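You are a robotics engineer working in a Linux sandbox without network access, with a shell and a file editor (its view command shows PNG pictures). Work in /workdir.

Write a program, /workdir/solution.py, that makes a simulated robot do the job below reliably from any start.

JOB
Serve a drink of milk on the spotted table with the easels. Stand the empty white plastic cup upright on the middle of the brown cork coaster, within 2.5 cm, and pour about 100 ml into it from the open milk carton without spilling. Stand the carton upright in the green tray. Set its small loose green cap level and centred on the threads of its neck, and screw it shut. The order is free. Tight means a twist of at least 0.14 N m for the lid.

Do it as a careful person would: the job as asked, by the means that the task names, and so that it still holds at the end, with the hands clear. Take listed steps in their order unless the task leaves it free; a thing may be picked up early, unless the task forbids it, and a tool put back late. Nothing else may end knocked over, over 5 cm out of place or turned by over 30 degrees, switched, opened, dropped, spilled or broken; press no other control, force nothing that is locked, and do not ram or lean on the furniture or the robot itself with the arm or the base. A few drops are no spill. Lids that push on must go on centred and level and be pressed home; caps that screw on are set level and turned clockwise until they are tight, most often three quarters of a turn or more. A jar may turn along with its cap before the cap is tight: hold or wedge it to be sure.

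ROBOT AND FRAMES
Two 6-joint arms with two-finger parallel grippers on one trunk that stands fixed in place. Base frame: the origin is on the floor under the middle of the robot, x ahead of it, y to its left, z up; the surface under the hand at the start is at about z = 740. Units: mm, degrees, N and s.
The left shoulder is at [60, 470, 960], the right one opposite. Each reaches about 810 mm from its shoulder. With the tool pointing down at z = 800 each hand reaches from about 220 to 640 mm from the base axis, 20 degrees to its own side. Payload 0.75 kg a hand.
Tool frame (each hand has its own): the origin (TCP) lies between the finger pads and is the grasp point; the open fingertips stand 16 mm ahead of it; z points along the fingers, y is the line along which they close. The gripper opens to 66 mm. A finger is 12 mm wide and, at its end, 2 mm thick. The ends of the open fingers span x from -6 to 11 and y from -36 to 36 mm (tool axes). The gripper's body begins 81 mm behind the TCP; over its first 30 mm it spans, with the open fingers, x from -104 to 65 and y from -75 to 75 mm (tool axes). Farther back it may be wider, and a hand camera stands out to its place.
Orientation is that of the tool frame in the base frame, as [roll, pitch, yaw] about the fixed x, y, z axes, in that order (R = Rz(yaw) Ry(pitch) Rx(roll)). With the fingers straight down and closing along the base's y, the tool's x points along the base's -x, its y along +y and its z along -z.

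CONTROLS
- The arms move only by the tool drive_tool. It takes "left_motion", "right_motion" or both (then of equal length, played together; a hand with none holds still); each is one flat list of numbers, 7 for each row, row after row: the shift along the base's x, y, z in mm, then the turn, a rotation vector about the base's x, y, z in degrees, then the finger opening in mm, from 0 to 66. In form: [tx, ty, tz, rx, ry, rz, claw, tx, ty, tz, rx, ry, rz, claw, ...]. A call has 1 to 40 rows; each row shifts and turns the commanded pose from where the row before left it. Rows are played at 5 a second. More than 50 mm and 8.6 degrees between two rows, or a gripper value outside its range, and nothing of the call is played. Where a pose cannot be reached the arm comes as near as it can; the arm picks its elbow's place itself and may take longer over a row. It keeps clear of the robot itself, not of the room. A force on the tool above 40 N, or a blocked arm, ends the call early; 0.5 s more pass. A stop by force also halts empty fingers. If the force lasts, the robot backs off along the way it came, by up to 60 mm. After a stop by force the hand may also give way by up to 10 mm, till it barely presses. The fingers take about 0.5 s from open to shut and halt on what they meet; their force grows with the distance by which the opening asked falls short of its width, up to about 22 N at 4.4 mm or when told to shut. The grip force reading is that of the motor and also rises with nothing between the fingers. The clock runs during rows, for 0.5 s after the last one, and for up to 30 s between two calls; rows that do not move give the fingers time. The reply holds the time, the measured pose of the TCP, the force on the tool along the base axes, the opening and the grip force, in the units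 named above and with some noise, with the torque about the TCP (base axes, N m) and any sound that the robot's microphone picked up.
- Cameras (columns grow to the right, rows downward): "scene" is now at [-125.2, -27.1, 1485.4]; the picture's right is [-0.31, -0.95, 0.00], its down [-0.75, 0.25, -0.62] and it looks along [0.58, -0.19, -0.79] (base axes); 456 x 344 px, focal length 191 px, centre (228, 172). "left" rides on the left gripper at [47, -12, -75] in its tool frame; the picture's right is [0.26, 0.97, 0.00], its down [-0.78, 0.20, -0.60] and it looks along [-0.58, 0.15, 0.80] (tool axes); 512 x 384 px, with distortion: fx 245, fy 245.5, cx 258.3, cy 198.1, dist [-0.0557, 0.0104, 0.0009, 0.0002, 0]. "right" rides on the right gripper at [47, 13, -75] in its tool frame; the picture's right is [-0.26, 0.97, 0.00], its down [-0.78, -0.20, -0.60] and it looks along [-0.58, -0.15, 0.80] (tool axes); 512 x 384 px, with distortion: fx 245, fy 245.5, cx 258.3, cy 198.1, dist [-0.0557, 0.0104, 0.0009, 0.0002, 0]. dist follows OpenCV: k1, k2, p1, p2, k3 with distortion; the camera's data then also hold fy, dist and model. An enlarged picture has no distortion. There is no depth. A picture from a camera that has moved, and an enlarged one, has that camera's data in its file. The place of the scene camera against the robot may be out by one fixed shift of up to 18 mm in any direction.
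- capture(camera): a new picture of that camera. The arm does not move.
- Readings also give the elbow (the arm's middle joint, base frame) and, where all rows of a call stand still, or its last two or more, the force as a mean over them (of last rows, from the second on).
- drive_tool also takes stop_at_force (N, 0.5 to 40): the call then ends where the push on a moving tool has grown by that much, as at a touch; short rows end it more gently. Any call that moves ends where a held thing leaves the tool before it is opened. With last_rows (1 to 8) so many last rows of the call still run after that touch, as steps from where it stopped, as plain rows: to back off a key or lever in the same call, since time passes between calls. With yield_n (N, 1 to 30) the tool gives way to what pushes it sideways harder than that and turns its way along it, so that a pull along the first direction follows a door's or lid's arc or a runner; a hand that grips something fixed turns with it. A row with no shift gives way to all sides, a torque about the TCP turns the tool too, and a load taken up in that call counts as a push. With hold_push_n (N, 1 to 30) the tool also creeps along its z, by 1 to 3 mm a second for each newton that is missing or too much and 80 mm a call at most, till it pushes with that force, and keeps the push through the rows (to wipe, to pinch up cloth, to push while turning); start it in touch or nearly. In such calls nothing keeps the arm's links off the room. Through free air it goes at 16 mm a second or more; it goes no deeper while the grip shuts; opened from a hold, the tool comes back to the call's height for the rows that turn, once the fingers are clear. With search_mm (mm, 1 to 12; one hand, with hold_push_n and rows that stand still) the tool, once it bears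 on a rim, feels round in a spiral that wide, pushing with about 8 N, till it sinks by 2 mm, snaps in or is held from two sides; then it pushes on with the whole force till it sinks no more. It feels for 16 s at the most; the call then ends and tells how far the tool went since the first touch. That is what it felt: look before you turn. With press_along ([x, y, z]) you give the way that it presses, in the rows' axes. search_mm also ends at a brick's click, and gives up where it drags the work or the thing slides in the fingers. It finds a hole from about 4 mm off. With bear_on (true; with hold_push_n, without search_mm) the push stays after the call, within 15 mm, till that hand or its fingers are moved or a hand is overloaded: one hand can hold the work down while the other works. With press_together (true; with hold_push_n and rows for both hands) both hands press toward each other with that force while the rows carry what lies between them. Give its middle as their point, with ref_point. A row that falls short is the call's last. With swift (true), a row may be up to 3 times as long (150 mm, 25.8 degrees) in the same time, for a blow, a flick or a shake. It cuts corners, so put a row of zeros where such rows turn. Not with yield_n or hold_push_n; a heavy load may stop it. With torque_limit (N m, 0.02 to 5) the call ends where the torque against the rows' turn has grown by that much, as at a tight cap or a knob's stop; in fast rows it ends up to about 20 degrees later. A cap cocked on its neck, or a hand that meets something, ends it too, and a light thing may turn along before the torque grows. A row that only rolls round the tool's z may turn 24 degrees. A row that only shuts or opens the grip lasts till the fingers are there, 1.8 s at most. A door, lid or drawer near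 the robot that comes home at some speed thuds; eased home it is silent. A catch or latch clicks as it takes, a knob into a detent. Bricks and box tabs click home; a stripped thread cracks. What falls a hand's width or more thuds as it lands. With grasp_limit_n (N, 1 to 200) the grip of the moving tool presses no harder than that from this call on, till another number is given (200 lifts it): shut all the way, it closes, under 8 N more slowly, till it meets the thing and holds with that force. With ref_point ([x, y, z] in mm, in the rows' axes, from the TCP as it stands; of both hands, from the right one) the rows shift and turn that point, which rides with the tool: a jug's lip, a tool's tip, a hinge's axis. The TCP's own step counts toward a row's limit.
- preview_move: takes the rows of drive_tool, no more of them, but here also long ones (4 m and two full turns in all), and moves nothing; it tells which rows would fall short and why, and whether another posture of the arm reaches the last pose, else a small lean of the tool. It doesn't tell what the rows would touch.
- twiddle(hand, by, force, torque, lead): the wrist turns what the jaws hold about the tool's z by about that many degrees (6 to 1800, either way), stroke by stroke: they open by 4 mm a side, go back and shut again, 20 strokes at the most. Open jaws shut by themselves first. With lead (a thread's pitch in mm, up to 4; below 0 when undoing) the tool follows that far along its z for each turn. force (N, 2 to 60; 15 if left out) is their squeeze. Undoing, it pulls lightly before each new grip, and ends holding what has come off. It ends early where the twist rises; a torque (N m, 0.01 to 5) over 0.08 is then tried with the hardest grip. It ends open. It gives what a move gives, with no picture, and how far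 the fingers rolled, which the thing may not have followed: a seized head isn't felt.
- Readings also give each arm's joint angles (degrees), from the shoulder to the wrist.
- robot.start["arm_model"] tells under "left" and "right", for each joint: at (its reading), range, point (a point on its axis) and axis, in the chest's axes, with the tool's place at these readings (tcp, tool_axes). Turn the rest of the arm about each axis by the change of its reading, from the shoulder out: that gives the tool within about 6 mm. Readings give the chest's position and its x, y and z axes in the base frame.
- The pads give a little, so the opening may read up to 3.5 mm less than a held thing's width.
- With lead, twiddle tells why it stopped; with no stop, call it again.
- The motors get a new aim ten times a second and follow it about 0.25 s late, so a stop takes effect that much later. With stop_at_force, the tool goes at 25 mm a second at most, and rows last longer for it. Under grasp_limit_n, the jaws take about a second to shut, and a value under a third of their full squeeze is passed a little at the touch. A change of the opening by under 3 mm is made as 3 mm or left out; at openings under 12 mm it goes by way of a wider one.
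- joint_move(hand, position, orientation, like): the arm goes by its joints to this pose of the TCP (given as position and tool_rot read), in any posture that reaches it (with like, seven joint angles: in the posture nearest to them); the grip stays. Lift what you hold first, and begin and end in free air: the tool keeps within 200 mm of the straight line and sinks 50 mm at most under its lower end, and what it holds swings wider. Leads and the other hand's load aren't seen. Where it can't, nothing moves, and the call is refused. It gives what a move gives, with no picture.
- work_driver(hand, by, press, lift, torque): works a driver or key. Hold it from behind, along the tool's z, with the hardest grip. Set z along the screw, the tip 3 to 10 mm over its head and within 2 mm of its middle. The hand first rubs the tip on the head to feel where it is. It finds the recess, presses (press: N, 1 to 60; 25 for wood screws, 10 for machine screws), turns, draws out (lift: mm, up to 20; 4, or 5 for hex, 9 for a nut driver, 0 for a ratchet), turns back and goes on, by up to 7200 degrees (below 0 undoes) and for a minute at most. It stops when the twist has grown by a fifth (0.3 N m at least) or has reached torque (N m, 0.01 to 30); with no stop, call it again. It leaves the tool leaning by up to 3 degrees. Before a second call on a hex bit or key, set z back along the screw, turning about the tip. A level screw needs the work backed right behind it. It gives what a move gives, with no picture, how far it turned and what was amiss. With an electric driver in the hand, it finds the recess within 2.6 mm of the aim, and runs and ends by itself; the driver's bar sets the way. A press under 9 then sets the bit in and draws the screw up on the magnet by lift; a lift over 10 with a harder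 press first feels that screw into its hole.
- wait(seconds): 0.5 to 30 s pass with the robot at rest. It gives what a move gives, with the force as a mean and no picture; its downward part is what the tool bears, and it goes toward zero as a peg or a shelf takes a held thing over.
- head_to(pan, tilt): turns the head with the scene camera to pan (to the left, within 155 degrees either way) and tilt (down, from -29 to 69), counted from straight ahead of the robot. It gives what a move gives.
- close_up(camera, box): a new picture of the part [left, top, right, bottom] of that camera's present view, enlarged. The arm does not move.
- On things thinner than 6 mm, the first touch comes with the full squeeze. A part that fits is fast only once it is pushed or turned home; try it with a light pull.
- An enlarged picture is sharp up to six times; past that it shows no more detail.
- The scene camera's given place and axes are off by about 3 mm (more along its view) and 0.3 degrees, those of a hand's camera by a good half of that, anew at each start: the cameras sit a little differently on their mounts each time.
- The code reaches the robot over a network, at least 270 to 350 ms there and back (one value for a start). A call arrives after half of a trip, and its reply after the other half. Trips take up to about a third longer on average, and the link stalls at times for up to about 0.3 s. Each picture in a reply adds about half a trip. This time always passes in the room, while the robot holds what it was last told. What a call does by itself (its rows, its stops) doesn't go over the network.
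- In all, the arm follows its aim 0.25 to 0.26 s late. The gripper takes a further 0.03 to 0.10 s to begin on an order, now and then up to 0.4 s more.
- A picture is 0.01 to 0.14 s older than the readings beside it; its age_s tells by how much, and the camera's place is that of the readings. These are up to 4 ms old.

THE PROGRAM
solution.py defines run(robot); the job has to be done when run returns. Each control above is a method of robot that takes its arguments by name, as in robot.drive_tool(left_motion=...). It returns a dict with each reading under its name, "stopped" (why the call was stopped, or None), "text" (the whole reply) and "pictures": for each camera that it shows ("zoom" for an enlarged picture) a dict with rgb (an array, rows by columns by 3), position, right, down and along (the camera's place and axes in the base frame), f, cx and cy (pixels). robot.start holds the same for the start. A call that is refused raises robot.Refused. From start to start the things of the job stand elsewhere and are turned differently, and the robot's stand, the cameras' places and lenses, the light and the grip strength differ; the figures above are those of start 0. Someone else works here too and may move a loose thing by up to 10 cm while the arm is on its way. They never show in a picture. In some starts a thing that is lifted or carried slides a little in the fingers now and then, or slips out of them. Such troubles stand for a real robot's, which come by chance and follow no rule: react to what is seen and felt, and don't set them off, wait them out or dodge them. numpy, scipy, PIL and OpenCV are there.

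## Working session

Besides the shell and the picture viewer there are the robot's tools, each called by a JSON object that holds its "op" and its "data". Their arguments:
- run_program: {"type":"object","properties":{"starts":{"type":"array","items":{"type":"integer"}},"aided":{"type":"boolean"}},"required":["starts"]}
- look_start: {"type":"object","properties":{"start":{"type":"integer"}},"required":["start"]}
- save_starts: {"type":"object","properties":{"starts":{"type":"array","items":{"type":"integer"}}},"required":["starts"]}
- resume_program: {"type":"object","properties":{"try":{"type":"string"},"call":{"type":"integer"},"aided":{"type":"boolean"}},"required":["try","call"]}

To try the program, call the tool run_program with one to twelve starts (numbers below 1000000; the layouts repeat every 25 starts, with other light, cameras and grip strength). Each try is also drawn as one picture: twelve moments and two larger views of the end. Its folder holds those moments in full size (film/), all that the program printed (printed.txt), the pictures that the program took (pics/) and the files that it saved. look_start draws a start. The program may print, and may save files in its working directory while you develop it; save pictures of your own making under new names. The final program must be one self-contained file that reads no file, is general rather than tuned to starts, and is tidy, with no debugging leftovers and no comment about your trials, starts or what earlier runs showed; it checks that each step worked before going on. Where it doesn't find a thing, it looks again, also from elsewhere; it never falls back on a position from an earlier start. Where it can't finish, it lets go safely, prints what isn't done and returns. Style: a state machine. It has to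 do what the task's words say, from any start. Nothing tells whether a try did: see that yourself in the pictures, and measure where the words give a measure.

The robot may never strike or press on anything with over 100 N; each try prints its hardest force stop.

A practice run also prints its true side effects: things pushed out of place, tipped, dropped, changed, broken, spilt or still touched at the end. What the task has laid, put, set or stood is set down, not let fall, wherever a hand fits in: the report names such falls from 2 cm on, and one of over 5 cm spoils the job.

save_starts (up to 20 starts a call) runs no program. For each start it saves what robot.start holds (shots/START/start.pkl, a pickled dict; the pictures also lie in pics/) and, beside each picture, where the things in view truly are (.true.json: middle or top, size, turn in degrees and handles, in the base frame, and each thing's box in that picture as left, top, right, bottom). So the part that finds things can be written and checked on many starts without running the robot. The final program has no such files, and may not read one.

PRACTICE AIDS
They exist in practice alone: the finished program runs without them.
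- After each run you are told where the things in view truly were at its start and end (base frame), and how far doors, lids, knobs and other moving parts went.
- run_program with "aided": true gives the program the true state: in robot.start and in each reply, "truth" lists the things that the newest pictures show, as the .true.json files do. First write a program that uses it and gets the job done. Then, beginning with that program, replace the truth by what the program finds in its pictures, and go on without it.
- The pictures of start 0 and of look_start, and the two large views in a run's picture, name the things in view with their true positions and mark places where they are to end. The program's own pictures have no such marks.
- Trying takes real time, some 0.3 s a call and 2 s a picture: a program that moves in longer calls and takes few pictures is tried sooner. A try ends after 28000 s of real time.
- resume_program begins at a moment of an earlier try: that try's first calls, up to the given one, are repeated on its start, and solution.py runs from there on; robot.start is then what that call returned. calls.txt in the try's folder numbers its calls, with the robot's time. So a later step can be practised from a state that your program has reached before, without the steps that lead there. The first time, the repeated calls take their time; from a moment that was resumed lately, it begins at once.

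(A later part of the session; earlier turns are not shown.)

{"op": "run_program", "data": {"starts": [1,131,133,134,135,136,137,140,141,145,148,142], "aided": true}}

```text
start 1: the program ran to its end; ended at 403 s after 241 calls; force stops 0; side effects: none; picture: runs/045_start1/film.png
truly, at the start (base frame, mm): plastic cup middle [508.0, -62.0, 782.0], turned -14.0 degrees; cork coaster back middle [399.0, -140.0, 742.0], turned -123.0 degrees; long life milk carton middle [326.0, -18.0, 842.0], turned -125.0 degrees; finished tray top [390.0, 140.0, 744.0], turned -90.0 degrees; near table easel board middle [623.0, 278.0, 909.0], turned to 56.2 degrees (shut 20.0, open 80.0); flower painting middle [589.0, 328.0, 885.0], turned -90.0 degrees; lid middle [350.0, 270.0, 745.0], turned -180.0 degrees; finished work tray middle [390.0, 140.0, 752.0], turned -90.0 degrees; coloured pencil middle [328.0, -249.0, 744.0], turned -160.0 degrees; pencil sketch middle [455.0, -125.0, 740.0], its own corners [[446.0, 57.0, 740.0], [281.0, -73.0, 740.0], [464.0, -307.0, 741.0], [629.0, -177.0, 740.0]], 100% lying open
truly, at the end (base frame, mm): plastic cup middle [401.0, -142.0, 786.0], turned -31.0 degrees; cork coaster back middle [396.0, -140.0, 742.0], turned -123.0 degrees; long life milk carton middle [378.0, 144.0, 845.0], turned -106.0 degrees; lid middle [378.0, 144.0, 945.0], turned -148.0 degrees; pencil sketch middle [415.0, -585.0, 740.0], its own corners [[515.0, -485.0, 740.0], [305.0, -496.0, 740.0], [315.0, -685.0, 740.0], [525.0, -674.0, 740.0]], 100% lying open; blank canvas middle [603.0, -482.0, 952.0], turned -90.0 degrees; far table easel board middle [593.0, -472.0, 909.0], turned to 56.2 degrees (shut 20.0, open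 80.0); flower painting middle [589.0, 328.0, 885.0], turned -90.0 degrees; near table easel board middle [623.0, 278.0, 909.0], turned to 56.2 degrees (shut 20.0, open 80.0); finished work tray middle [390.0, 140.0, 752.0], turned -90.0 degrees
truly, parts that move: near table easel board turns from 20 (shut) to 80 (open) degrees: 56.2 at the start, 56.2 to 56.2 on the way, 56.2 at the end; far table easel board turns from 20 (shut) to 80 (open) degrees: 56.2 at the start, 56.2 to 56.2 on the way, 56.2 at the end
pour h250 s-90 m14
Done: 95 ml served, carton shut and in the tray.
calls 241 t 400.8 cpu 59

start 131: the program ran to its end; ended at 491 s after 279 calls; force stops 0; side effects: none; picture: runs/045_start131/film.png
truly, at the start (base frame, mm): plastic cup middle [469.0, -230.0, 782.0], turned -109.0 degrees; cork coaster back middle [360.0, -270.0, 742.0], turned 180.0 degrees; long life milk carton middle [272.0, -140.0, 842.0], turned 117.0 degrees; finished tray top [340.0, 40.0, 744.0], turned -90.0 degrees; blank canvas middle [553.0, -582.0, 952.0], turned -90.0 degrees; far table easel board middle [543.0, -572.0, 909.0], turned to 56.2 degrees (shut 20.0, open 80.0); finished work tray middle [340.0, 40.0, 752.0], turned -90.0 degrees; coloured pencil middle [278.0, -349.0, 744.0], turned -160.0 degrees; pencil sketch middle [405.0, -225.0, 740.0], its own corners [[396.0, -44.0, 740.0], [231.0, -173.0, 740.0], [414.0, -407.0, 741.0], [579.0, -278.0, 740.0]], 100% lying open; lid middle [300.0, 170.0, 745.0], turned 180.0 degrees; near table easel board middle [573.0, 178.0, 909.0], turned to 56.2 degrees (shut 20.0, open 80.0); flower painting middle [540.0, 228.0, 885.0], turned -90.0 degrees; near table easel stay middle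 [591.0, 178.0, 800.0], turned to 0.2 degrees (shut -45.0, open 60.0); far table easel middle [622.0, -572.0, 760.0], turned 180.0 degrees
truly, at the end (base frame, mm): plastic cup middle [359.0, -267.0, 786.0], turned -103.0 degrees; cork coaster back middle [360.0, -269.0, 742.0], turned -179.0 degrees; long life milk carton middle [307.0, 27.0, 845.0], turned 75.0 degrees; blank canvas middle [553.0, -582.0, 952.0], turned -90.0 degrees; far table easel board middle [543.0, -572.0, 909.0], turned to 56.2 degrees (shut 20.0, open 80.0); pencil sketch middle [365.0, -685.0, 740.0], its own corners [[465.0, -585.0, 740.0], [255.0, -596.0, 740.0], [265.0, -785.0, 740.0], [474.0, -775.0, 740.0]], 100% lying open; coloured pencil middle [278.0, -349.0, 744.0], turned -160.0 degrees; flower painting middle [540.0, 228.0, 885.0], turned -90.0 degrees; lid middle [307.0, 27.0, 945.0], turned -152.0 degrees; near table easel board middle [573.0, 178.0, 909.0], turned to 56.2 degrees (shut 20.0, open 80.0)
truly, parts that move: far table easel board turns from 20 (shut) to 80 (open) degrees: 56.2 at the start, 56.2 to 56.2 on the way, 56.2 at the end; near table easel board turns from 20 (shut) to 80 (open) degrees: 56.2 at the start, 56.2 to 56.2 on the way, 56.2 at the end; near table easel stay turns from -45 (shut) to 60 (open) degrees: 0.2 at the start, 0.2 to 0.2 on the way, 0.2 at the end; far table easel stay turns from -45 (shut) to 60 (open) degrees: 0.2 at the start, 0.2 to 0.2 on the way, 0.2 at the end
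pour h80 s75 m21
Done: 99 ml served, carton shut and in the tray.
calls 279 t 488.2 cpu 49

start 133: the program ran to its end; ended at 454 s after 266 calls; force stops 0; side effects: none; picture: runs/045_start133/film.png
truly, at the start (base frame, mm): plastic cup middle [598.0, -187.0, 782.0], turned 105.0 degrees; cork coaster back middle [377.0, -200.0, 742.0], turned -166.0 degrees; long life milk carton middle [431.0, -77.0, 842.0], turned -134.0 degrees; finished tray top [440.0, 90.0, 744.0], turned -90.0 degrees; finished work tray middle [440.0, 90.0, 752.0], turned -90.0 degrees; coloured pencil middle [378.0, -299.0, 744.0], turned -160.0 degrees; lid middle [400.0, 220.0, 745.0], turned 180.0 degrees; pencil sketch middle [505.0, -175.0, 740.0], its own corners [[496.0, 6.0, 740.0], [331.0, -123.0, 741.0], [514.0, -357.0, 741.0], [679.0, -228.0, 740.0]], 100% lying open; near table easel board middle [673.0, 228.0, 909.0], turned to 56.2 degrees (shut 20.0, open 80.0); flower painting middle [640.0, 278.0, 885.0], turned -90.0 degrees; far table easel board middle [643.0, -522.0, 909.0], turned to 56.2 degrees (shut 20.0, open 80.0)
truly, at the end (base frame, mm): plastic cup middle [376.0, -199.0, 786.0], turned 115.0 degrees; cork coaster back middle [374.0, -199.0, 742.0], turned -162.0 degrees; long life milk carton middle [425.0, 105.0, 845.0], turned -106.0 degrees; lid middle [425.0, 105.0, 945.0], turned -154.0 degrees; pencil sketch middle [465.0, -635.0, 740.0], its own corners [[565.0, -535.0, 740.0], [355.0, -546.0, 740.0], [365.0, -736.0, 740.0], [575.0, -725.0, 740.0]], 100% lying open; blank canvas middle [653.0, -532.0, 952.0], turned -90.0 degrees; far table easel board middle [643.0, -522.0, 909.0], turned to 56.2 degrees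 (shut 20.0, open 80.0); coloured pencil middle [378.0, -299.0, 744.0], turned -160.0 degrees
truly, parts that move: near table easel board turns from 20 (shut) to 80 (open) degrees: 56.2 at the start, 56.2 to 56.2 on the way, 56.2 at the end; far table easel board turns from 20 (shut) to 80 (open) degrees: 56.2 at the start, 56.2 to 56.2 on the way, 56.2 at the end; near table easel stay turns from -45 (shut) to 60 (open) degrees: 0.2 at the start, 0.2 to 0.2 on the way, 0.2 at the end; far table easel stay turns from -45 (shut) to 60 (open) degrees: 0.2 at the start, 0.2 to 0.2 on the way, 0.2 at the end
pour h130 s90 m14
Done: 95 ml served, carton shut and in the tray.
calls 266 t 451.8 cpu 60

start 134: the program ran to its end; ended at 563 s after 317 calls; force stops 0; side effects: none; picture: runs/045_start134/film.png
truly, at the start (base frame, mm): plastic cup middle [598.0, -145.0, 782.0], turned -172.0 degrees; cork coaster back middle [446.0, -158.0, 742.0], turned 1.0 degrees; long life milk carton middle [355.0, -45.0, 842.0], turned -123.0 degrees; finished tray top [440.0, 140.0, 744.0], turned -90.0 degrees; finished work tray middle [440.0, 140.0, 752.0], turned -90.0 degrees; coloured pencil middle [378.0, -249.0, 744.0], turned -160.0 degrees; lid middle [400.0, 270.0, 745.0], turned 180.0 degrees; pencil sketch middle [505.0, -125.0, 740.0], its own corners [[496.0, 56.0, 740.0], [331.0, -73.0, 740.0], [514.0, -307.0, 741.0], [679.0, -178.0, 740.0]], 100% lying open; near table easel board middle [673.0, 278.0, 909.0], turned to 56.2 degrees (shut 20.0, open 80.0); flower painting middle [640.0, 328.0, 885.0], turned -90.0 degrees
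truly, at the end (base frame, mm): plastic cup middle [448.0, -157.0, 786.0], turned -135.0 degrees; cork coaster back middle [444.0, -159.0, 742.0], turned 2.0 degrees; long life milk carton middle [414.0, 129.0, 845.0], turned -106.0 degrees; lid middle [414.0, 129.0, 945.0], turned -152.0 degrees; pencil sketch middle [465.0, -585.0, 740.0], its own corners [[565.0, -485.0, 740.0], [355.0, -496.0, 740.0], [365.0, -686.0, 740.0], [575.0, -675.0, 740.0]], 100% lying open; blank canvas middle [653.0, -482.0, 952.0], turned -90.0 degrees; far table easel board middle [643.0, -472.0, 909.0], turned to 56.2 degrees (shut 20.0, open 80.0)
truly, parts that move: near table easel board turns from 20 (shut) to 80 (open) degrees: 56.2 at the start, 56.2 to 56.2 on the way, 56.2 at the end; far table easel board turns from 20 (shut) to 80 (open) degrees: 56.2 at the start, 56.2 to 56.2 on the way, 56.2 at the end; far table easel stay turns from -45 (shut) to 60 (open) degrees: 0.2 at the start, 0.2 to 0.2 on the way, 0.2 at the end
set_carton: the carton did not come up with the hand
pour h90 s90 m25
Done: 90 ml served, carton shut and in the tray.
calls 317 t 559.9 cpu 73

start 135: the program ran to its end; ended at 932 s after 475 calls; force stops 0; side effects: none; picture: runs/045_start135/film.png
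truly, at the start (base frame, mm): plastic cup middle [537.0, -93.0, 782.0], turned -178.0 degrees; cork coaster back middle [388.0, -150.0, 742.0], turned 1.0 degrees; long life milk carton middle [323.0, -31.0, 842.0], turned -81.0 degrees; finished tray top [340.0, 140.0, 744.0], turned -90.0 degrees; finished work tray middle [340.0, 140.0, 752.0], turned -90.0 degrees; near table easel board middle [573.0, 278.0, 909.0], turned to 56.2 degrees (shut 20.0, open 80.0); coloured pencil middle [278.0, -249.0, 744.0], turned -160.0 degrees; pencil sketch middle [405.0, -125.0, 740.0], its own corners [[396.0, 56.0, 740.0], [231.0, -73.0, 740.0], [414.0, -307.0, 741.0], [579.0, -178.0, 740.0]], 100% lying open; flower painting middle [540.0, 328.0, 885.0], turned -90.0 degrees; lid middle [300.0, 270.0, 745.0], turned 180.0 degrees; blank canvas middle [553.0, -482.0, 952.0], turned -90.0 degrees; far table easel board middle [543.0, -472.0, 909.0], turned to 56.2 degrees (shut 20.0, open 80.0)
truly, at the end (base frame, mm): plastic cup middle [387.0, -149.0, 786.0], turned -173.0 degrees; cork coaster back middle [388.0, -150.0, 742.0], turned 1.0 degrees; long life milk carton middle [343.0, 128.0, 845.0], turned -90.0 degrees; finished tray top [340.0, 125.0, 744.0], turned -90.0 degrees; lid middle [343.0, 128.0, 945.0], turned -128.0 degrees; blank canvas middle [553.0, -482.0, 952.0], turned -90.0 degrees; far table easel board middle [543.0, -472.0, 909.0], turned to 56.2 degrees (shut 20.0, open 80.0); pencil sketch middle [365.0, -585.0, 740.0], its own corners [[465.0, -485.0, 740.0], [255.0, -496.0, 740.0], [265.0, -685.0, 740.0], [475.0, -675.0, 740.0]], 100% lying open; flower painting middle [540.0, 328.0, 885.0], turned -90.0 degrees; near table easel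 board middle [573.0, 278.0, 909.0], turned to 56.2 degrees (shut 20.0, open 80.0)
truly, parts that move: near table easel board turns from 20 (shut) to 80 (open) degrees: 56.2 at the start, 56.2 to 56.2 on the way, 56.2 at the end; far table easel board turns from 20 (shut) to 80 (open) degrees: 56.2 at the start, 56.2 to 56.2 on the way, 56.2 at the end; far table easel stay turns from -45 (shut) to 60 (open) degrees: 0.2 at the start, 0.2 to 0.2 on the way, 0.2 at the end; near table easel stay turns from -45 (shut) to 60 (open) degrees: 0.2 at the start, 0.2 to 0.2 on the way, 0.2 at the end
pour h240 s-90 m9
Done: 91 ml served, carton shut and in the tray.
calls 475 t 929.1 cpu 94

start 136: the program ran to its end; ended at 1093 s after 592 calls; force stops 0; side effects: spilled 175 ml or g; cork back was pushed out of place; something was spilt; picture: runs/045_start136/film.png
truly, at the start (base frame, mm): plastic cup middle [542.0, -144.0, 782.0], turned 52.0 degrees; cork coaster back middle [410.0, -270.0, 742.0], turned 180.0 degrees; long life milk carton middle [303.0, -174.0, 842.0], turned 8.0 degrees; finished tray top [390.0, 40.0, 744.0], turned -90.0 degrees; finished work tray middle [390.0, 40.0, 752.0], turned -90.0 degrees; lid middle [350.0, 170.0, 745.0], turned 180.0 degrees; coloured pencil middle [328.0, -349.0, 744.0], turned -160.0 degrees; pencil sketch middle [455.0, -225.0, 740.0], its own corners [[446.0, -44.0, 740.0], [281.0, -173.0, 740.0], [464.0, -407.0, 741.0], [629.0, -278.0, 740.0]], 100% lying open; flower painting middle [590.0, 228.0, 885.0], turned -90.0 degrees; near table easel board middle [623.0, 178.0, 909.0], turned to 56.2 degrees (shut 20.0, open 80.0); blank canvas middle [603.0, -582.0, 952.0],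 turned -90.0 degrees; far table easel board middle [593.0, -572.0, 909.0], turned to 56.2 degrees (shut 20.0, open 80.0)
truly, at the end (base frame, mm): plastic cup middle [510.0, -279.0, 794.0], turned 69.0 degrees; cork coaster back middle [500.0, -323.0, 775.0], turned 131.0 degrees; long life milk carton middle [359.0, 62.0, 845.0], turned -105.0 degrees; lid middle [359.0, 62.0, 945.0], turned 111.0 degrees; pencil sketch middle [415.0, -685.0, 740.0], its own corners [[515.0, -585.0, 740.0], [305.0, -596.0, 740.0], [315.0, -785.0, 740.0], [524.0, -775.0, 740.0]], 100% lying open; blank canvas middle [619.0, -612.0, 952.0], turned -90.0 degrees; coloured pencil middle [343.0, -361.0, 744.0], turned -172.0 degrees; far table easel board middle [608.0, -603.0, 909.0], turned to 56.2 degrees (shut 20.0, open 80.0)
truly, parts that move: near table easel board turns from 20 (shut) to 80 (open) degrees: 56.2 at the start, 56.2 to 56.2 on the way, 56.2 at the end; far table easel board turns from 20 (shut) to 80 (open) degrees: 56.2 at the start, 56.2 to 56.2 on the way, 56.2 at the end; near table easel stay turns from -45 (shut) to 60 (open) degrees: 0.2 at the start, 0.2 to 0.2 on the way, 0.2 at the end; far table easel stay turns from -45 (shut) to 60 (open) degrees: 0.2 at the start, 0.2 to 0.2 on the way, 0.2 at the end
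pour h90 s75 m25
set_cup: the coaster has been moved
survey: the cup can't be found
survey: the cup can't be found
survey: the cup can't be found
survey: the cup can't be found
survey: the cup can't be found
Not done: the cup is not on the coaster; the cup holds only 32 ml
calls 592 t 1092.4 cpu 105

start 137: the program ran to its end; ended at 644 s after 349 calls; force stops 0; side effects: long life carton tipped; spilled 105 ml or g; something was spilt; picture: runs/045_start137/film.png
truly, at the start (base frame, mm): plastic cup middle [596.0, -101.0, 782.0], turned -69.0 degrees; cork coaster back middle [428.0, -88.0, 742.0], turned -8.0 degrees; long life milk carton middle [508.0, 23.0, 842.0], turned -98.0 degrees; finished tray top [440.0, 190.0, 744.0], turned -90.0 degrees; finished work tray middle [440.0, 190.0, 752.0], turned -90.0 degrees; lid middle [400.0, 320.0, 745.0], turned 180.0 degrees; paint palette middle [450.0, -800.0, 745.0], turned -168.0 degrees; pencil sketch middle [465.0, -535.0, 740.0], its own corners [[565.0, -435.0, 740.0], [355.0, -446.0, 740.0], [365.0, -636.0, 740.0], [575.0, -625.0, 740.0]], 100% lying open; near table easel board middle [673.0, 328.0, 909.0], turned to 56.2 degrees (shut 20.0, open 80.0); pencil sketch middle [505.0, -75.0, 740.0], its own corners [[496.0, 106.0, 740.0], [331.0, -23.0, 740.0], [514.0, -257.0, 741.0], [679.0, -128.0, 740.0]], 100% lying open; flower painting middle [640.0, 378.0, 885.0], turned -90.0 degrees; blank canvas middle [653.0, -432.0, 952.0], turned -90.0 degrees; far table easel board middle [643.0, -422.0, 909.0], turned to 56.2 degrees (shut 20.0, open 80.0)
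truly, at the end (base frame, mm): plastic cup middle [428.0, -88.0, 786.0], turned -25.0 degrees; cork coaster back middle [427.0, -90.0, 742.0], turned -8.0 degrees; long life milk carton middle [466.0, 233.0, 805.0], turned -90.0 degrees; lid middle [399.0, 319.0, 745.0], turned -180.0 degrees; pencil sketch middle [465.0, -535.0, 740.0], its own corners [[565.0, -435.0, 740.0], [355.0, -446.0, 740.0], [365.0, -636.0, 740.0], [575.0, -625.0, 740.0]], 100% lying open
truly, parts that move: near table easel board turns from 20 (shut) to 80 (open) degrees: 56.2 at the start, 56.2 to 56.2 on the way, 56.2 at the end; far table easel board turns from 20 (shut) to 80 (open) degrees: 56.2 at the start, 56.2 to 56.2 on the way, 56.2 at the end; far table easel stay turns from -45 (shut) to 60 (open) degrees: 0.2 at the start, 0.2 to 0.2 on the way, 0.2 at the end; near table easel stay turns from -45 (shut) to 60 (open) degrees: 0.2 at the start, 0.2 to 0.2 on the way, 0.2 at the end
pour h100 s90 m21
stand_carton: the carton does not stand as it should
survey: the carton can't be found
survey: the carton can't be found
survey: the carton can't be found
survey: the carton can't be found
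survey: the carton can't be found
Not done: the cup holds only 0 ml; the carton is not in the tray; the cap is not screwed on
calls 349 t 643.5 cpu 115

start 140: the program ran to its end; ended at 366 s after 192 calls; force stops 0; side effects: none; picture: runs/045_start140/film.png
truly, at the start (base frame, mm): plastic cup middle [620.0, -177.0, 782.0], turned 68.0 degrees; cork coaster back middle [515.0, -148.0, 742.0], turned 164.0 degrees; long life milk carton middle [574.0, -33.0, 842.0], turned 142.0 degrees; finished tray top [508.0, 149.0, 744.0], turned 88.0 degrees; finished work tray middle [508.0, 149.0, 752.0], turned 88.0 degrees; lid middle [450.0, 270.0, 745.0], turned 180.0 degrees; paint palette middle [500.0, -850.0, 745.0], turned -168.0 degrees; pencil sketch middle [515.0, -585.0, 740.0], its own corners [[615.0, -485.0, 740.0], [405.0, -496.0, 740.0], [415.0, -686.0, 740.0], [625.0, -675.0, 740.0]], 100% lying open; flower painting middle [690.0, 328.0, 885.0], turned -90.0 degrees; near table easel board middle [723.0, 278.0, 909.0], turned to 56.2 degrees (shut 20.0, open 80.0)
truly, at the end (base frame, mm): plastic cup middle [501.0, -144.0, 786.0], turned 72.0 degrees; cork coaster back middle [517.0, -147.0, 742.0], turned 163.0 degrees; long life milk carton middle [428.0, 8.0, 841.0], turned 109.0 degrees; finished tray top [508.0, 149.0, 744.0], turned 88.0 degrees; lid middle [450.0, 270.0, 745.0], turned 180.0 degrees; pencil sketch middle [515.0, -585.0, 740.0], its own corners [[615.0, -485.0, 740.0], [405.0, -496.0, 740.0], [415.0, -686.0, 740.0], [625.0, -675.0, 740.0]], 100% lying open
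truly, parts that move: near table easel board turns from 20 (shut) to 80 (open) degrees: 56.2 at the start, 56.2 to 56.2 on the way, 56.2 at the end; far table easel board turns from 20 (shut) to 80 (open) degrees: 56.2 at the start, 56.2 to 56.2 on the way, 56.2 at the end; far table easel stay turns from -45 (shut) to 60 (open) degrees: 0.2 at the start, 0.2 to 0.2 on the way, 0.2 at the end
take_cup: the cup is not in front of the hand
take_cup: the cup is not in front of the hand
take_cup: the cup is not in front of the hand
take_cup: the cup is not in front of the hand
take_cup: the cup is not in front of the hand
take_cup: the cup is not in front of the hand
take_cup: the cup is not in front of the hand
Not done: the cup holds only 0 ml; the carton is not in the tray; the cap is not screwed on
calls 192 t 361.1 cpu 59

start 141: the program ran to its end; ended at 522 s after 295 calls; force stops 0; side effects: none; picture: runs/045_start141/film.png
truly, at the start (base frame, mm): plastic cup middle [560.0, -124.0, 782.0], turned 96.0 degrees; cork coaster back middle [409.0, -72.0, 742.0], turned 67.0 degrees; long life milk carton middle [439.0, 49.0, 842.0], turned 23.0 degrees; finished tray top [440.0, 190.0, 744.0], turned -90.0 degrees; finished work tray middle [440.0, 190.0, 752.0], turned -90.0 degrees; lid middle [400.0, 320.0, 745.0], turned -180.0 degrees; coloured pencil middle [378.0, -199.0, 744.0], turned -160.0 degrees; near table easel board middle [673.0, 328.0, 909.0], turned to 56.2 degrees (shut 20.0, open 80.0); flower painting middle [639.0, 378.0, 885.0], turned -90.0 degrees; pencil sketch middle [505.0, -75.0, 740.0], its own corners [[496.0, 107.0, 740.0], [331.0, -23.0, 740.0], [514.0, -257.0, 741.0], [679.0, -127.0, 740.0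]], 100% lying open
truly, at the end (base frame, mm): plastic cup middle [421.0, -74.0, 786.0], turned 99.0 degrees; cork coaster back middle [408.0, -74.0, 742.0], turned 64.0 degrees; long life milk carton middle [409.0, 175.0, 845.0], turned 75.0 degrees; lid middle [409.0, 175.0, 945.0], turned -153.0 degrees; pencil sketch middle [465.0, -535.0, 740.0], its own corners [[565.0, -435.0, 740.0], [355.0, -446.0, 740.0], [365.0, -635.0, 740.0], [575.0, -624.0, 740.0]], 100% lying open; blank canvas middle [653.0, -432.0, 952.0], turned -90.0 degrees; far table easel board middle [643.0, -422.0, 909.0], turned to 56.2 degrees (shut 20.0, open 80.0); flower painting middle [639.0, 378.0, 885.0], turned -90.0 degrees; finished work tray middle [440.0, 190.0, 752.0], turned -90.0 degrees
truly, parts that move: near table easel board turns from 20 (shut) to 80 (open) degrees: 56.2 at the start, 56.2 to 56.2 on the way, 56.2 at the end; far table easel board turns from 20 (shut) to 80 (open) degrees: 56.2 at the start, 56.2 to 56.2 on the way, 56.2 at the end
pour h170 s90 m13
Done: 97 ml served, carton shut and in the tray.
calls 295 t 519.0 cpu 75

start 145: the program ran to its end; ended at 234 s after 104 calls; force stops 0; side effects: none; picture: runs/045_start145/film.png
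truly, at the start (base frame, mm): plastic cup middle [511.0, -161.0, 782.0], turned -5.0 degrees; cork coaster back middle [444.0, -270.0, 742.0], turned -177.0 degrees; long life milk carton middle [394.0, -112.0, 842.0], turned 140.0 degrees; finished tray top [340.0, 40.0, 744.0], turned -90.0 degrees; blank canvas middle [553.0, -582.0, 952.0], turned -90.0 degrees; far table easel board middle [543.0, -572.0, 909.0], turned to 56.2 degrees (shut 20.0, open 80.0); finished work tray middle [340.0, 40.0, 752.0], turned -90.0 degrees; coloured pencil middle [278.0, -349.0, 744.0], turned -160.0 degrees; pencil sketch middle [405.0, -225.0, 740.0], its own corners [[396.0, -44.0, 740.0], [231.0, -173.0, 740.0], [414.0, -407.0, 741.0], [579.0, -278.0, 740.0]], 100% lying open; lid middle [300.0, 170.0, 745.0], turned 180.0 degrees; near table easel board middle [573.0, 178.0, 909.0], turned to 56.2 degrees (shut 20.0, open 80.0); flower painting middle [540.0, 228.0, 885.0], turned -90.0 degrees; far table easel middle [622.0, -572.0, 760.0], turned 180.0 degrees; near table easel stay middle [591.0, 178.0, 800.0], turned to 0.2 degrees (shut -45.0, open 60.0); pencil sketch middle [365.0, -685.0, 740.0], its own corners [[465.0, -585.0, 740.0], [255.0, -596.0, 740.0], [265.0, -785.0, 740.0], [474.0, -775.0, 740.0]], 100% lying open
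truly, at the end (base frame, mm): plastic cup middle [511.0, -161.0, 782.0], turned -5.0 degrees; cork coaster back middle [444.0, -270.0, 742.0], turned -177.0 degrees; long life milk carton middle [394.0, -112.0, 842.0], turned 140.0 degrees; finished tray top [340.0, 40.0, 744.0], turned -90.0 degrees; blank canvas middle [553.0, -582.0, 952.0], turned -90.0 degrees; far table easel board middle [543.0, -572.0, 909.0], turned to 56.2 degrees (shut 20.0, open 80.0); pencil sketch middle [365.0, -685.0, 740.0], its own corners [[465.0, -585.0, 740.0], [255.0, -596.0, 740.0], [265.0, -785.0, 740.0], [474.0, -775.0, 740.0]], 100% lying open; flower painting middle [540.0, 228.0, 885.0], turned -90.0 degrees; lid middle [300.0, 170.0, 745.0], turned 180.0 degrees; coloured pencil middle [278.0, -349.0, 744.0], turned -160.0 degrees; near table easel board middle [573.0, 178.0, 909.0], turned to 56.2 degrees (shut 20.0, open 80.0)
truly, parts that move: far table easel board turns from 20 (shut) to 80 (open) degrees: 56.2 at the start, 56.2 to 56.2 on the way, 56.2 at the end; near table easel board turns from 20 (shut) to 80 (open) degrees: 56.2 at the start, 56.2 to 56.2 on the way, 56.2 at the end; near table easel stay turns from -45 (shut) to 60 (open) degrees: 0.2 at the start, 0.2 to 0.2 on the way, 0.2 at the end; far table easel stay turns from -45 (shut) to 60 (open) degrees: 0.2 at the start, 0.2 to 0.2 on the way, 0.2 at the end
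begin: the cup can't be found
survey: the cup can't be found
survey: the cup can't be found
survey: the cup can't be found
survey: the cup can't be found
survey: the cup can't be found
Not done: the cup is not on the coaster; the cup holds only 0 ml; the carton is not in the tray; the cap is not screwed on
calls 104 t 234.1 cpu 41

start 148: the program ran to its end; ended at 403 s after 228 calls; force stops 0; side effects: none; picture: runs/045_start148/film.png
truly, at the start (base frame, mm): plastic cup middle [548.0, -175.0, 782.0], turned 19.0 degrees; cork coaster back middle [354.0, -143.0, 742.0], turned 96.0 degrees; long life milk carton middle [515.0, -13.0, 842.0], turned 12.0 degrees; finished tray top [390.0, 140.0, 744.0], turned -90.0 degrees; finished work tray middle [390.0, 140.0, 752.0], turned -90.0 degrees; lid middle [350.0, 270.0, 745.0], turned 180.0 degrees; coloured pencil middle [328.0, -249.0, 744.0], turned -160.0 degrees; pencil sketch middle [455.0, -125.0, 740.0], its own corners [[446.0, 56.0, 740.0], [281.0, -73.0, 740.0], [464.0, -307.0, 741.0], [629.0, -178.0, 740.0]], 100% lying open; near table easel board middle [623.0, 278.0, 909.0], turned to 56.2 degrees (shut 20.0, open 80.0); flower painting middle [590.0, 328.0, 885.0], turned -90.0 degrees
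truly, at the end (base frame, mm): plastic cup middle [357.0, -138.0, 786.0], turned 29.0 degrees; cork coaster back middle [357.0, -140.0, 742.0], turned 95.0 degrees; long life milk carton middle [398.0, 138.0, 845.0], turned 75.0 degrees; finished tray top [390.0, 140.0, 744.0], turned -90.0 degrees; lid middle [398.0, 138.0, 945.0], turned -152.0 degrees; pencil sketch middle [415.0, -585.0, 740.0], its own corners [[515.0, -485.0, 740.0], [305.0, -496.0, 740.0], [315.0, -685.0, 740.0], [525.0, -675.0, 740.0]], 100% lying open; blank canvas middle [603.0, -482.0, 952.0], turned -90.0 degrees; far table easel board middle [593.0, -472.0, 909.0], turned to 56.2 degrees (shut 20.0, open 80.0); flower painting middle [590.0, 328.0, 885.0], turned -90.0 degrees
truly, parts that move: near table easel board turns from 20 (shut) to 80 (open) degrees: 56.2 at the start, 56.2 to 56.2 on the way, 56.2 at the end; far table easel board turns from 20 (shut) to 80 (open) degrees: 56.2 at the start, 56.2 to 56.2 on the way, 56.2 at the end; far table easel stay turns from -45 (shut) to 60 (open) degrees: 0.2 at the start, 0.2 to 0.2 on the way, 0.2 at the end; near table easel stay turns from -45 (shut) to 60 (open) degrees: 0.2 at the start, 0.2 to 0.2 on the way, 0.2 at the end
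pour h110 s75 m24
Done: 95 ml served, carton shut and in the tray.
calls 228 t 400.1 cpu 69

start 142: the program ran to its end; ended at 506 s after 285 calls; force stops 0; side effects: none; picture: runs/045_start142/film.png
truly, at the start (base frame, mm): plastic cup middle [513.0, -115.0, 782.0], turned -111.0 degrees; cork coaster back middle [352.0, -135.0, 742.0], turned 42.0 degrees; long life milk carton middle [405.0, -24.0, 842.0], turned 11.0 degrees; finished tray top [340.0, 140.0, 744.0], turned -90.0 degrees; paint palette middle [350.0, -850.0, 745.0], turned -168.0 degrees; blank canvas middle [553.0, -482.0, 952.0], turned -90.0 degrees; pencil sketch middle [365.0, -585.0, 740.0], its own corners [[465.0, -485.0, 740.0], [255.0, -496.0, 740.0], [265.0, -685.0, 740.0], [475.0, -675.0, 740.0]], 100% lying open; far table easel board middle [543.0, -472.0, 909.0], turned to 56.2 degrees (shut 20.0, open 80.0); finished work tray middle [340.0, 140.0, 752.0], turned -90.0 degrees; lid middle [300.0, 270.0, 745.0], turned 180.0 degrees; near table easel board middle [573.0, 278.0, 909.0], turned to 56.2 degrees (shut 20.0, open 80.0); flower painting middle [540.0, 328.0, 885.0], turned -90.0 degrees
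truly, at the end (base frame, mm): plastic cup middle [353.0, -133.0, 786.0], turned -115.0 degrees; cork coaster back middle [353.0, -135.0, 742.0], turned 42.0 degrees; long life milk carton middle [329.0, 152.0, 845.0], turned 89.0 degrees; lid middle [329.0, 152.0, 945.0], turned -127.0 degrees; blank canvas middle [553.0, -482.0, 952.0], turned -90.0 degrees; far table easel board middle [543.0, -472.0, 909.0], turned to 56.2 degrees (shut 20.0, open 80.0); pencil sketch middle [365.0, -585.0, 740.0], its own corners [[465.0, -485.0, 740.0], [255.0, -496.0, 740.0], [265.0, -685.0, 740.0], [475.0, -675.0, 740.0]], 100% lying open; flower painting middle [540.0, 328.0, 885.0], turned -90.0 degrees; near table easel board middle [573.0, 278.0, 909.0], turned to 56.2 degrees (shut 20.0, open 80.0); finished work tray middle [340.0, 139.0, 752.0], turned -90.0 degrees
truly, parts that move: far table easel board turns from 20 (shut) to 80 (open) degrees: 56.2 at the start, 56.2 to 56.2 on the way, 56.2 at the end; near table easel board turns from 20 (shut) to 80 (open) degrees: 56.2 at the start, 56.2 to 56.2 on the way, 56.2 at the end; far table easel stay turns from -45 (shut) to 60 (open) degrees: 0.2 at the start, 0.2 to 0.2 on the way, 0.2 at the end; near table easel stay turns from -45 (shut) to 60 (open) degrees: 0.2 at the start, 0.2 to 0.2 on the way, 0.2 at the end
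pour h100 s75 m12
Done: 103 ml served, carton shut and in the tray.
calls 285 t 503.6 cpu 65
```

```bash
cd /workdir; cat tools/s.py; cat tools/lib.py; cat tools/pv.py; grep -n -E "==|TROUBLE|TRUTH|STOP|TILT|LOAD|pick|pour " runs/045_start136/debug.txt | cut -c1-200 | head -130
```

```text
import sys,glob,re
for d in sorted(glob.glob(f'/workdir/runs/{sys.argv[1]}*')):
    try: L=open(d+'/debug.txt').read().replace('np.float64','').splitlines()
    except FileNotFoundError: print(d,'no debug'); continue
    print('##',d.split('/')[-1],' '.join(re.sub(r'_GRASPS','',m.group(1)[0]+m.group(2)) for l in L for m in [re.search(r'pick (\w+) (\S+)',l)] if m))
    sh={}
    for l in L:
        m=re.search(r'fit (\w+) (\w+) sh ([\d.]+)',l)
        if m: sh.setdefault(m.group(1)[:8]+':'+m.group(2)[:8],[]).append(float(m.group(3)))
        if any(k in l for k in('TROUBLE','SOUND','SLID ')): print('  ',l[:150])
    if len(sys.argv)>2: print('   min:',' '.join(f'{k}={min(v):.2f}' for k,v in sh.items()))
    T=[(float(m.group(1)),float(m.group(2))) for l in L for m in [re.search(r'TILT \S+ (\S+) ml (\S+)',l)] if m]
    print('   pour',' '.join(f'{t:.0f}:{v:.0f}' for t,v in T if v>0))
    R=[(int(m.group(1)),m.group(2)) for l in L for m in [re.search(r'roll (\S+) q5 \S+ twist (\S+)',l)] if m]
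    M=[m.group(1) for l in L for m in [re.search(r'MISS (\[.*?\] hold \[.*?\])',l)] if m]
    print('   cap',M[-1:] ,len(M),'turned',sum(a for a,_ in R if a>0),' '.join(t for a,t in R[-5:]))
import glob,pickle,sys,time,json
for _f in sorted(glob.glob('/workdir/src/[0-8]*.py')): exec(compile(open(_f).read(),_f,'exec'))
np.set_printoptions(precision=2,suppress=True,linewidth=200)
def rundir(run): return sorted(glob.glob(f"/workdir/runs/{run}*"))[0]
def load(run): return pickle.load(open(rundir(run)+'/log.pkl','rb'))
def pics(L):
    out=[]
    for i,e in enumerate(L):
        if e[0]=='start':
            for c,p in e[1]['pictures'].items(): out.append((i,'start',c,p,e[1]))
        elif e[0]!='cmd':
            for c,p in e[3].get('pictures',{}).items(): out.append((i,e[1],c if c!='zoom' else 'zoom_'+e[2]['camera'],p,e[4] or e[3]))
    return out
def mont(ims,cols,name='a',sc=1.0,labels=None):
    ims=[cv2.resize(np.clip(i,0,255).astype('u1')[...,::-1] if i.ndim==3 else cv2.cvtColor(np.clip(i,0,255).astype('u1'),cv2.COLOR_GRAY2BGR),None,fx=sc,fy=sc,interpolation=cv2.INTER_AREA if sc<1 else cv2.INTER_CUBIC) for i in ims]
    h=max(i.shape[0] for i in ims);w=max(i.shape[1] for i in ims); rows=(len(ims)+cols-1)//cols
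    M=np.zeros((rows*h,cols*w,3),np.uint8)
    for k,i in enumerate(ims):
        i=i.copy()
        if labels: cv2.putText(i,str(labels[k]),(3,14),0,0.5,(0,0,255),1)
        M[k//cols*h:k//cols*h+i.shape[0],k%cols*w:k%cols*w+i.shape[1]]=i
    cv2.imwrite(f'/workdir/view/{name}.png',M)
exec(open('/workdir/tools/lib.py').read())
# pv.py run... : frames of the pours
ims=[];lab=[]; N=6
for run in sys.argv[1:]:
    L=load(run); k=[]
    for e in L:
        if e[0]=='close_up': last=e[3]['pictures']['zoom']
        if e[0]=='cmd' and e[1]=='pour': k.append((last['rgb'],e[3][3],Pose(e[3][0],e[3][1]).tilt))
    first=next((i for i,x in enumerate(k) if x[1]>0),len(k)-1)
    k=k[max(first-1,0):]
    for i in [*np.linspace(0,max(len(k)-4,0),N-1).astype(int),-1]: ims.append(k[i][0][70:,110:345]); lab.append(f'{run[9:]} {k[i][2]:.0f}d {k[i][1]:.0f}ml')
mont(ims,N,labels=lab)
1:[0 0] == begin cpu 1
18:[11 7] == stage_carton cpu 9
20:[11 7]   pick right TOP_GRASPS[0] yaw -172 merit 25 [44.6 20.7 93.6 10.7 80.5 33.2]
36:[26 59] == set_carton cpu 22
40:[28 62]   LOAD carton slide 1.0  tilt 1 [ 311.5 -173.1  882.4] ([303.0, -175.0, 882.0], 8.0, 0)
43:[30 71]   LOAD carton slide 1.0  tilt 0 [358.2  26.  886.7] ([351.0, 24.0, 887.0], -105.0, 0)
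50:[34 80] == let_go cpu 22
54:[37 87] == survey cpu 22
61:[44 97] == take_cup cpu 23
62:[44 97]   pick right RIM_GRASPS[4] yaw -17 merit 25 [  33.1   44.4   71.3   -4.3   53.  -127.5]
72:[53 123] == set_cup cpu 24
78:[56 126]   LOAD cup slide -3.3  tilt 1 [ 546.1 -142.1  802.7] ([537.0, -145.0, 803.0], 57.0, 4)
81:[58 131]   LOAD cup slide -3.3  tilt 2 [ 416.2 -268.2  807.5] ([408.0, -272.0, 808.0], 58.0, 5)
88:[62 139] == let_go cpu 24
90:[64 140]    TRUTH MOVED plastic cup [410.0, -272.0, 787.0] -> [405.0, -270.0, 786.0] 60.0 0
91:[64 140]    TRUTH MOVED cork coaster back [410.0, -270.0, 743.0] -> [406.0, -270.0, 742.0] -179.0 0
94:[65 146] == survey cpu 24
102:[71 154] == take_carton cpu 24
103:[71 154]   pick right SIDE_GRASPS[0] yaw 75 merit 24 [ 50.5  45.1 109.3 -27.8 -61.9  11.7]
117:[87 195] == pour cpu 30
125:[91 202]   LOAD carton slide 9.3 SLID tilt 0 [363.6  28.6 903.9] ([353.0, 27.0, 906.0], -105.0, 1)
132:[94 210]   LOAD carton slide 5.9  tilt 65 [ 415.7 -380.   901.2] ([405.0, -380.0, 904.0], -173.0, 65)
134:[95 210]   pour Pour(merit=25.0, bonus=np.float64(5.446545463330494), heading=90, side=75, ready=array([ 27.9,  11.6, 157.5,  28. , -64.8, -71.8]))
139:[98 214]   TILT 66.0 65.5 ml 0.0
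144:[101 219]   TILT 77.0 77.0 ml 0.0
149:[104 223]   TILT 77.9 78.1 ml 0.0
154:[107 226]   TILT 78.8 78.7 ml 0.0
160:[110 229]   TILT 79.7 79.5 ml 0.0
165:[113 233]   TILT 80.6 80.5 ml 0.0
170:[116 236]   TILT 81.5 81.5 ml 0.0
175:[119 239]   TILT 82.4 82.2 ml 0.0
180:[122 243]   TILT 83.3 83.3 ml 0.0
185:[125 246]   TILT 84.2 83.9 ml 0.0
190:[128 249]   TILT 85.1 85.2 ml 0.0
195:[131 253]   TILT 86.0 85.5 ml 0.0
200:[134 256]   TILT 86.9 86.9 ml 0.0
205:[137 259]   TILT 87.8 87.6 ml 0.0
210:[140 263]   TILT 88.7 88.8 ml 0.0
217:[143 266]   TILT 89.6 89.4 ml 0.0
224:[146 269]   TILT 90.5 90.7 ml 0.0
229:[149 273]   TILT 91.4 91.2 ml 0.0
234:[152 276]   TILT 92.3 92.3 ml 0.0
244:[155 279]   TILT 93.2 93.3 ml 0.0
254:[158 283]   TILT 94.1 93.9 ml 0.0
264:[161 286]   TILT 95.0 94.9 ml 0.0
274:[164 290]   TILT 95.9 96.0 ml 37.4
275:[165 290]    TRUTH MOVED plastic cup [406.0, -271.0, 786.0] -> [398.0, -300.0, 787.0] 66.0 3
277:[166 293]    TRUTH MOVED plastic cup [398.0, -300.0, 787.0] -> [384.0, -304.0, 793.0] 125.0 16
279:[167 293]    TRUTH MOVED plastic cup [384.0, -304.0, 793.0] -> [370.0, -296.0, 787.0] 158.0 2
280:[167 293]    TRUTH MOVED cork coaster back [411.0, -271.0, 743.0] -> [432.0, -278.0, 743.0] 166.0 0
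288:[167 293]   TILT 96.4 96.6 ml 32.5
289:[168 293]    TRUTH MOVED plastic cup [370.0, -296.0, 787.0] -> [369.0, -291.0, 782.0] 99.0 0
290:[168 293]    TRUTH MOVED cork coaster back [432.0, -278.0, 743.0] -> [454.0, -272.0, 742.0] -179.0 0
300:[170 296]   TILT 97.2 97.2 ml 31.5
310:[173 300]   TILT 98.2 98.1 ml 31.5
320:[176 303]   TILT 99.5 99.3 ml 31.5
330:[179 307]   TILT 101.0 101.2 ml 31.5
340:[182 310]   TILT 102.5 102.1 ml 31.5
350:[185 314]   TILT 104.0 103.9 ml 31.5
360:[188 318]   TILT 105.5 105.3 ml 31.5
370:[191 321]   TILT 107.0 107.4 ml 31.5
380:[194 325]   TILT 108.5 107.9 ml 31.5
390:[197 328]   TILT 110.0 110.0 ml 31.5
401:[200 332]   TILT 110.0 109.3 ml 31.5
411:[203 336]   TILT 96.0 96.2 ml 31.5
422:[207 343]   TILT 96.0 95.9 ml 31.5
424:[208 349] == take_cap cpu 37
426:[209 349]   pick left CAP_GRASPS[0] yaw 80 merit 25 [ 45.4  33.4 103.8  -0.   42.8 125.9]
436:[225 381] == stand_carton cpu 38
441:[227 383]   LOAD cap slide -0.6  tilt 0 [358.5 172.4 766.7] ([349.0, 171.0, 767.0], 180.0, 0)
445:[229 390]   LOAD cap slide -0.6  tilt 0 [ 381.1  241.  1022.3] ([372.0, 240.0, 1022.0], 114.0, 0)
453:[233 396]   LOAD carton slide 8.7 SLID tilt 65 [ 419.1 -373.5  928. ] ([409.0, -373.0, 929.0], -172.0, 64)
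463:[237 409]   LOAD carton slide 22.1 SLID tilt 1 [363.7  61.8 933.7] ([352.0, 60.0, 937.0], -104.0, 5)
474:[245 419] == seat_cap cpu 42
481:[248 425]   LOAD cap slide -0.6  tilt 0 [ 380.7  241.1 1022.9] ([372.0, 240.0, 1023.0], 114.0, 0)
485:[250 430]   LOAD cap slide -0.6  tilt 0 [365.8  48.8 974.3] ([356.0, 48.0, 974.0], 115.0, 0)
501:[267 455] == screw_cap cpu 44
526:[291 507] == let_go cpu 44
531:[296 515]    TRUTH MOVED long life milk carton [358.0, 55.0, 848.0] -> [359.0, 62.0, 845.0] -105.0 0
532:[296 515]    TRUTH MOVED lid [356.0, 49.0, 948.0] -> [359.0, 62.0, 945.0] 111.0 0
535:[297 520] == survey cpu 44
551:[319 562] == take_cup cpu 48
552:[319 562]   pick right RIM_GRASPS[4] yaw -120 merit 25 [ 39.8  20.6 114.6 -12.   52.6 -11.8]
562:[329 585] == set_cup cpu 50
571:[335 591]   LOAD cup slide 2.3  tilt 2 [ 378.4 -287.9  802.6] ([369.0, -289.0, 803.0], 98.0, 3)
574:[337 595]   LOAD cup slide 2.3  tilt 2 [ 464.2 -270.9  803.6] ([454.0, -271.0, 804.0], 99.0, 3)
579:[341 595] !! TROUBLE the coaster has been moved
580:[341 595] == recover cpu 53
581:[343 602] == survey cpu 53
587:[347 602] == set_cup cpu 53
593:[350 607]   LOAD cup slide 2.3  tilt 2 [ 463.6 -271.2  804. ] ([454.0, -272.0, 804.0], 98.0, 3)
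596:[352 610]   LOAD cup slide 2.3  tilt 0 [ 473.3 -269.9  802.5] ([464.0, -270.0, 803.0], 99.0, 1)
605:[359 620] == let_go cpu 54
607:[361 622]    TRUTH MOVED plastic cup [463.0, -271.0, 787.0] -> [464.0, -267.0, 787.0] 104.0 0
608:[361 622]    TRUTH MOVED cork coaster back [455.0, -272.0, 743.0] -> [445.0, -274.0, 742.0] 179.0 0
610:[362 624]    TRUTH MOVED plastic cup [464.0, -267.0, 787.0] -> [514.0, -280.0, 784.0] 144.0 6
611:[362 624]    TRUTH MOVED cork coaster back [445.0, -274.0, 742.0] -> [453.0, -263.0, 742.0] -174.0 0
613:[362 627] == survey cpu 54
614:[363 627]    TRUTH MOVED plastic cup [514.0, -280.0, 784.0] -> [524.0, -278.0, 784.0] 138.0 7
615:[363 627]    TRUTH MOVED cork coaster back [453.0, -263.0, 742.0] -> [459.0, -257.0, 742.0] -173.0 0
620:[369 633]    TRUTH MOVED cork coaster back [460.0, -254.0, 742.0] -> [461.0, -250.0, 742.0] -176.0 0
624:[371 641]    TRUTH MOVED cork coaster back [461.0, -250.0, 742.0] -> [462.0, -246.0, 742.0] -180.0 0
631:[377 647] == take_cup cpu 58
632:[377 647]   pick right RIM_GRASPS[4] yaw -81 merit 25 [ 28.   35.4  88.6 -14.3  54.1 -62.2]
633:[378 647]    TRUTH MOVED cork coaster back [463.0, -242.0, 742.0] -> [465.0, -238.0, 742.0] 175.0 0
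644:[390 674]    TRUTH MOVED plastic cup [524.0, -271.0, 784.0] -> [525.0, -272.0, 789.0] 104.0 5
646:[390 677] == set_cup cpu 60
655:[396 684]   LOAD cup slide -5.6  tilt 3 [ 535.8 -269.1  809.5] ([525.0, -270.0, 810.0], 104.0, 5)
658:[398 688]   LOAD cup slide -5.6  tilt 3 [ 478.2 -226.5  809.3] ([467.0, -228.0, 810.0], 104.0, 5)
667:[405 698] == let_go cpu 63
669:[407 700]    TRUTH MOVED plastic cup [469.0, -228.0, 787.0] -> [469.0, -216.0, 787.0] 73.0 2
671:[408 702]    TRUTH MOVED plastic cup [469.0, -216.0, 787.0] -> [462.0, -214.0, 786.0] 99.0 0
673:[408 705] == survey cpu 63
682:[417 711] == take_cup cpu 64
683:[417 711]   pick right RIM_GRASPS[4] yaw -58 merit 25 [ 36.9  28.5 100.3 -14.6  46.5 -74.8]
692:[427 737]    TRUTH MOVED cork coaster back [476.0, -232.0, 742.0] -> [478.0, -241.0, 749.0] 170.0 5
694:[427 740] == set_cup cpu 66
698:[429 740]    TRUTH MOVED cork coaster back [478.0, -241.0, 749.0] -> [480.0, -240.0, 767.0] 169.0 5
702:[430 743]   LOAD cup slide 3.7  tilt 3 [ 473.9 -210.8  801.5] ([462.0, -214.0, 804.0], 110.0, 5)
703:[431 743]    TRUTH MOVED cork coaster back [480.0, -240.0, 767.0] -> [500.0, -268.0, 770.0] 170.0 5
707:[432 746]   LOAD cup slide -0.2  tilt 4 [ 490.6 -240.8  807.4] ([482.0, -242.0, 806.0], 111.0, 5)
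711:[436 746]    TRUTH MOVED cork coaster back [500.0, -268.0, 770.0] -> [498.0, -264.0, 753.0] 169.0 2
713:[437 752]    TRUTH MOVED cork coaster back [498.0, -264.0, 753.0] -> [499.0, -263.0, 745.0] 169.0 1
717:[438 756] == let_go cpu 67
719:[440 758]    TRUTH MOVED plastic cup [482.0, -240.0, 783.0] -> [476.0, -256.0, 782.0] 116.0 0
720:[440 758]    TRUTH MOVED cork coaster back [499.0, -263.0, 745.0] -> [496.0, -277.0, 743.0] 175.0 0
723:[441 763] == survey cpu 67
734:[453 769] == take_cup cpu 69
735:[453 769]   pick right RIM_GRASPS[0] yaw 120 merit 25 [ 21.3  27.5 102.3  15.1  46.3  71. ]
745:[463 800] == set_cup cpu 71
```

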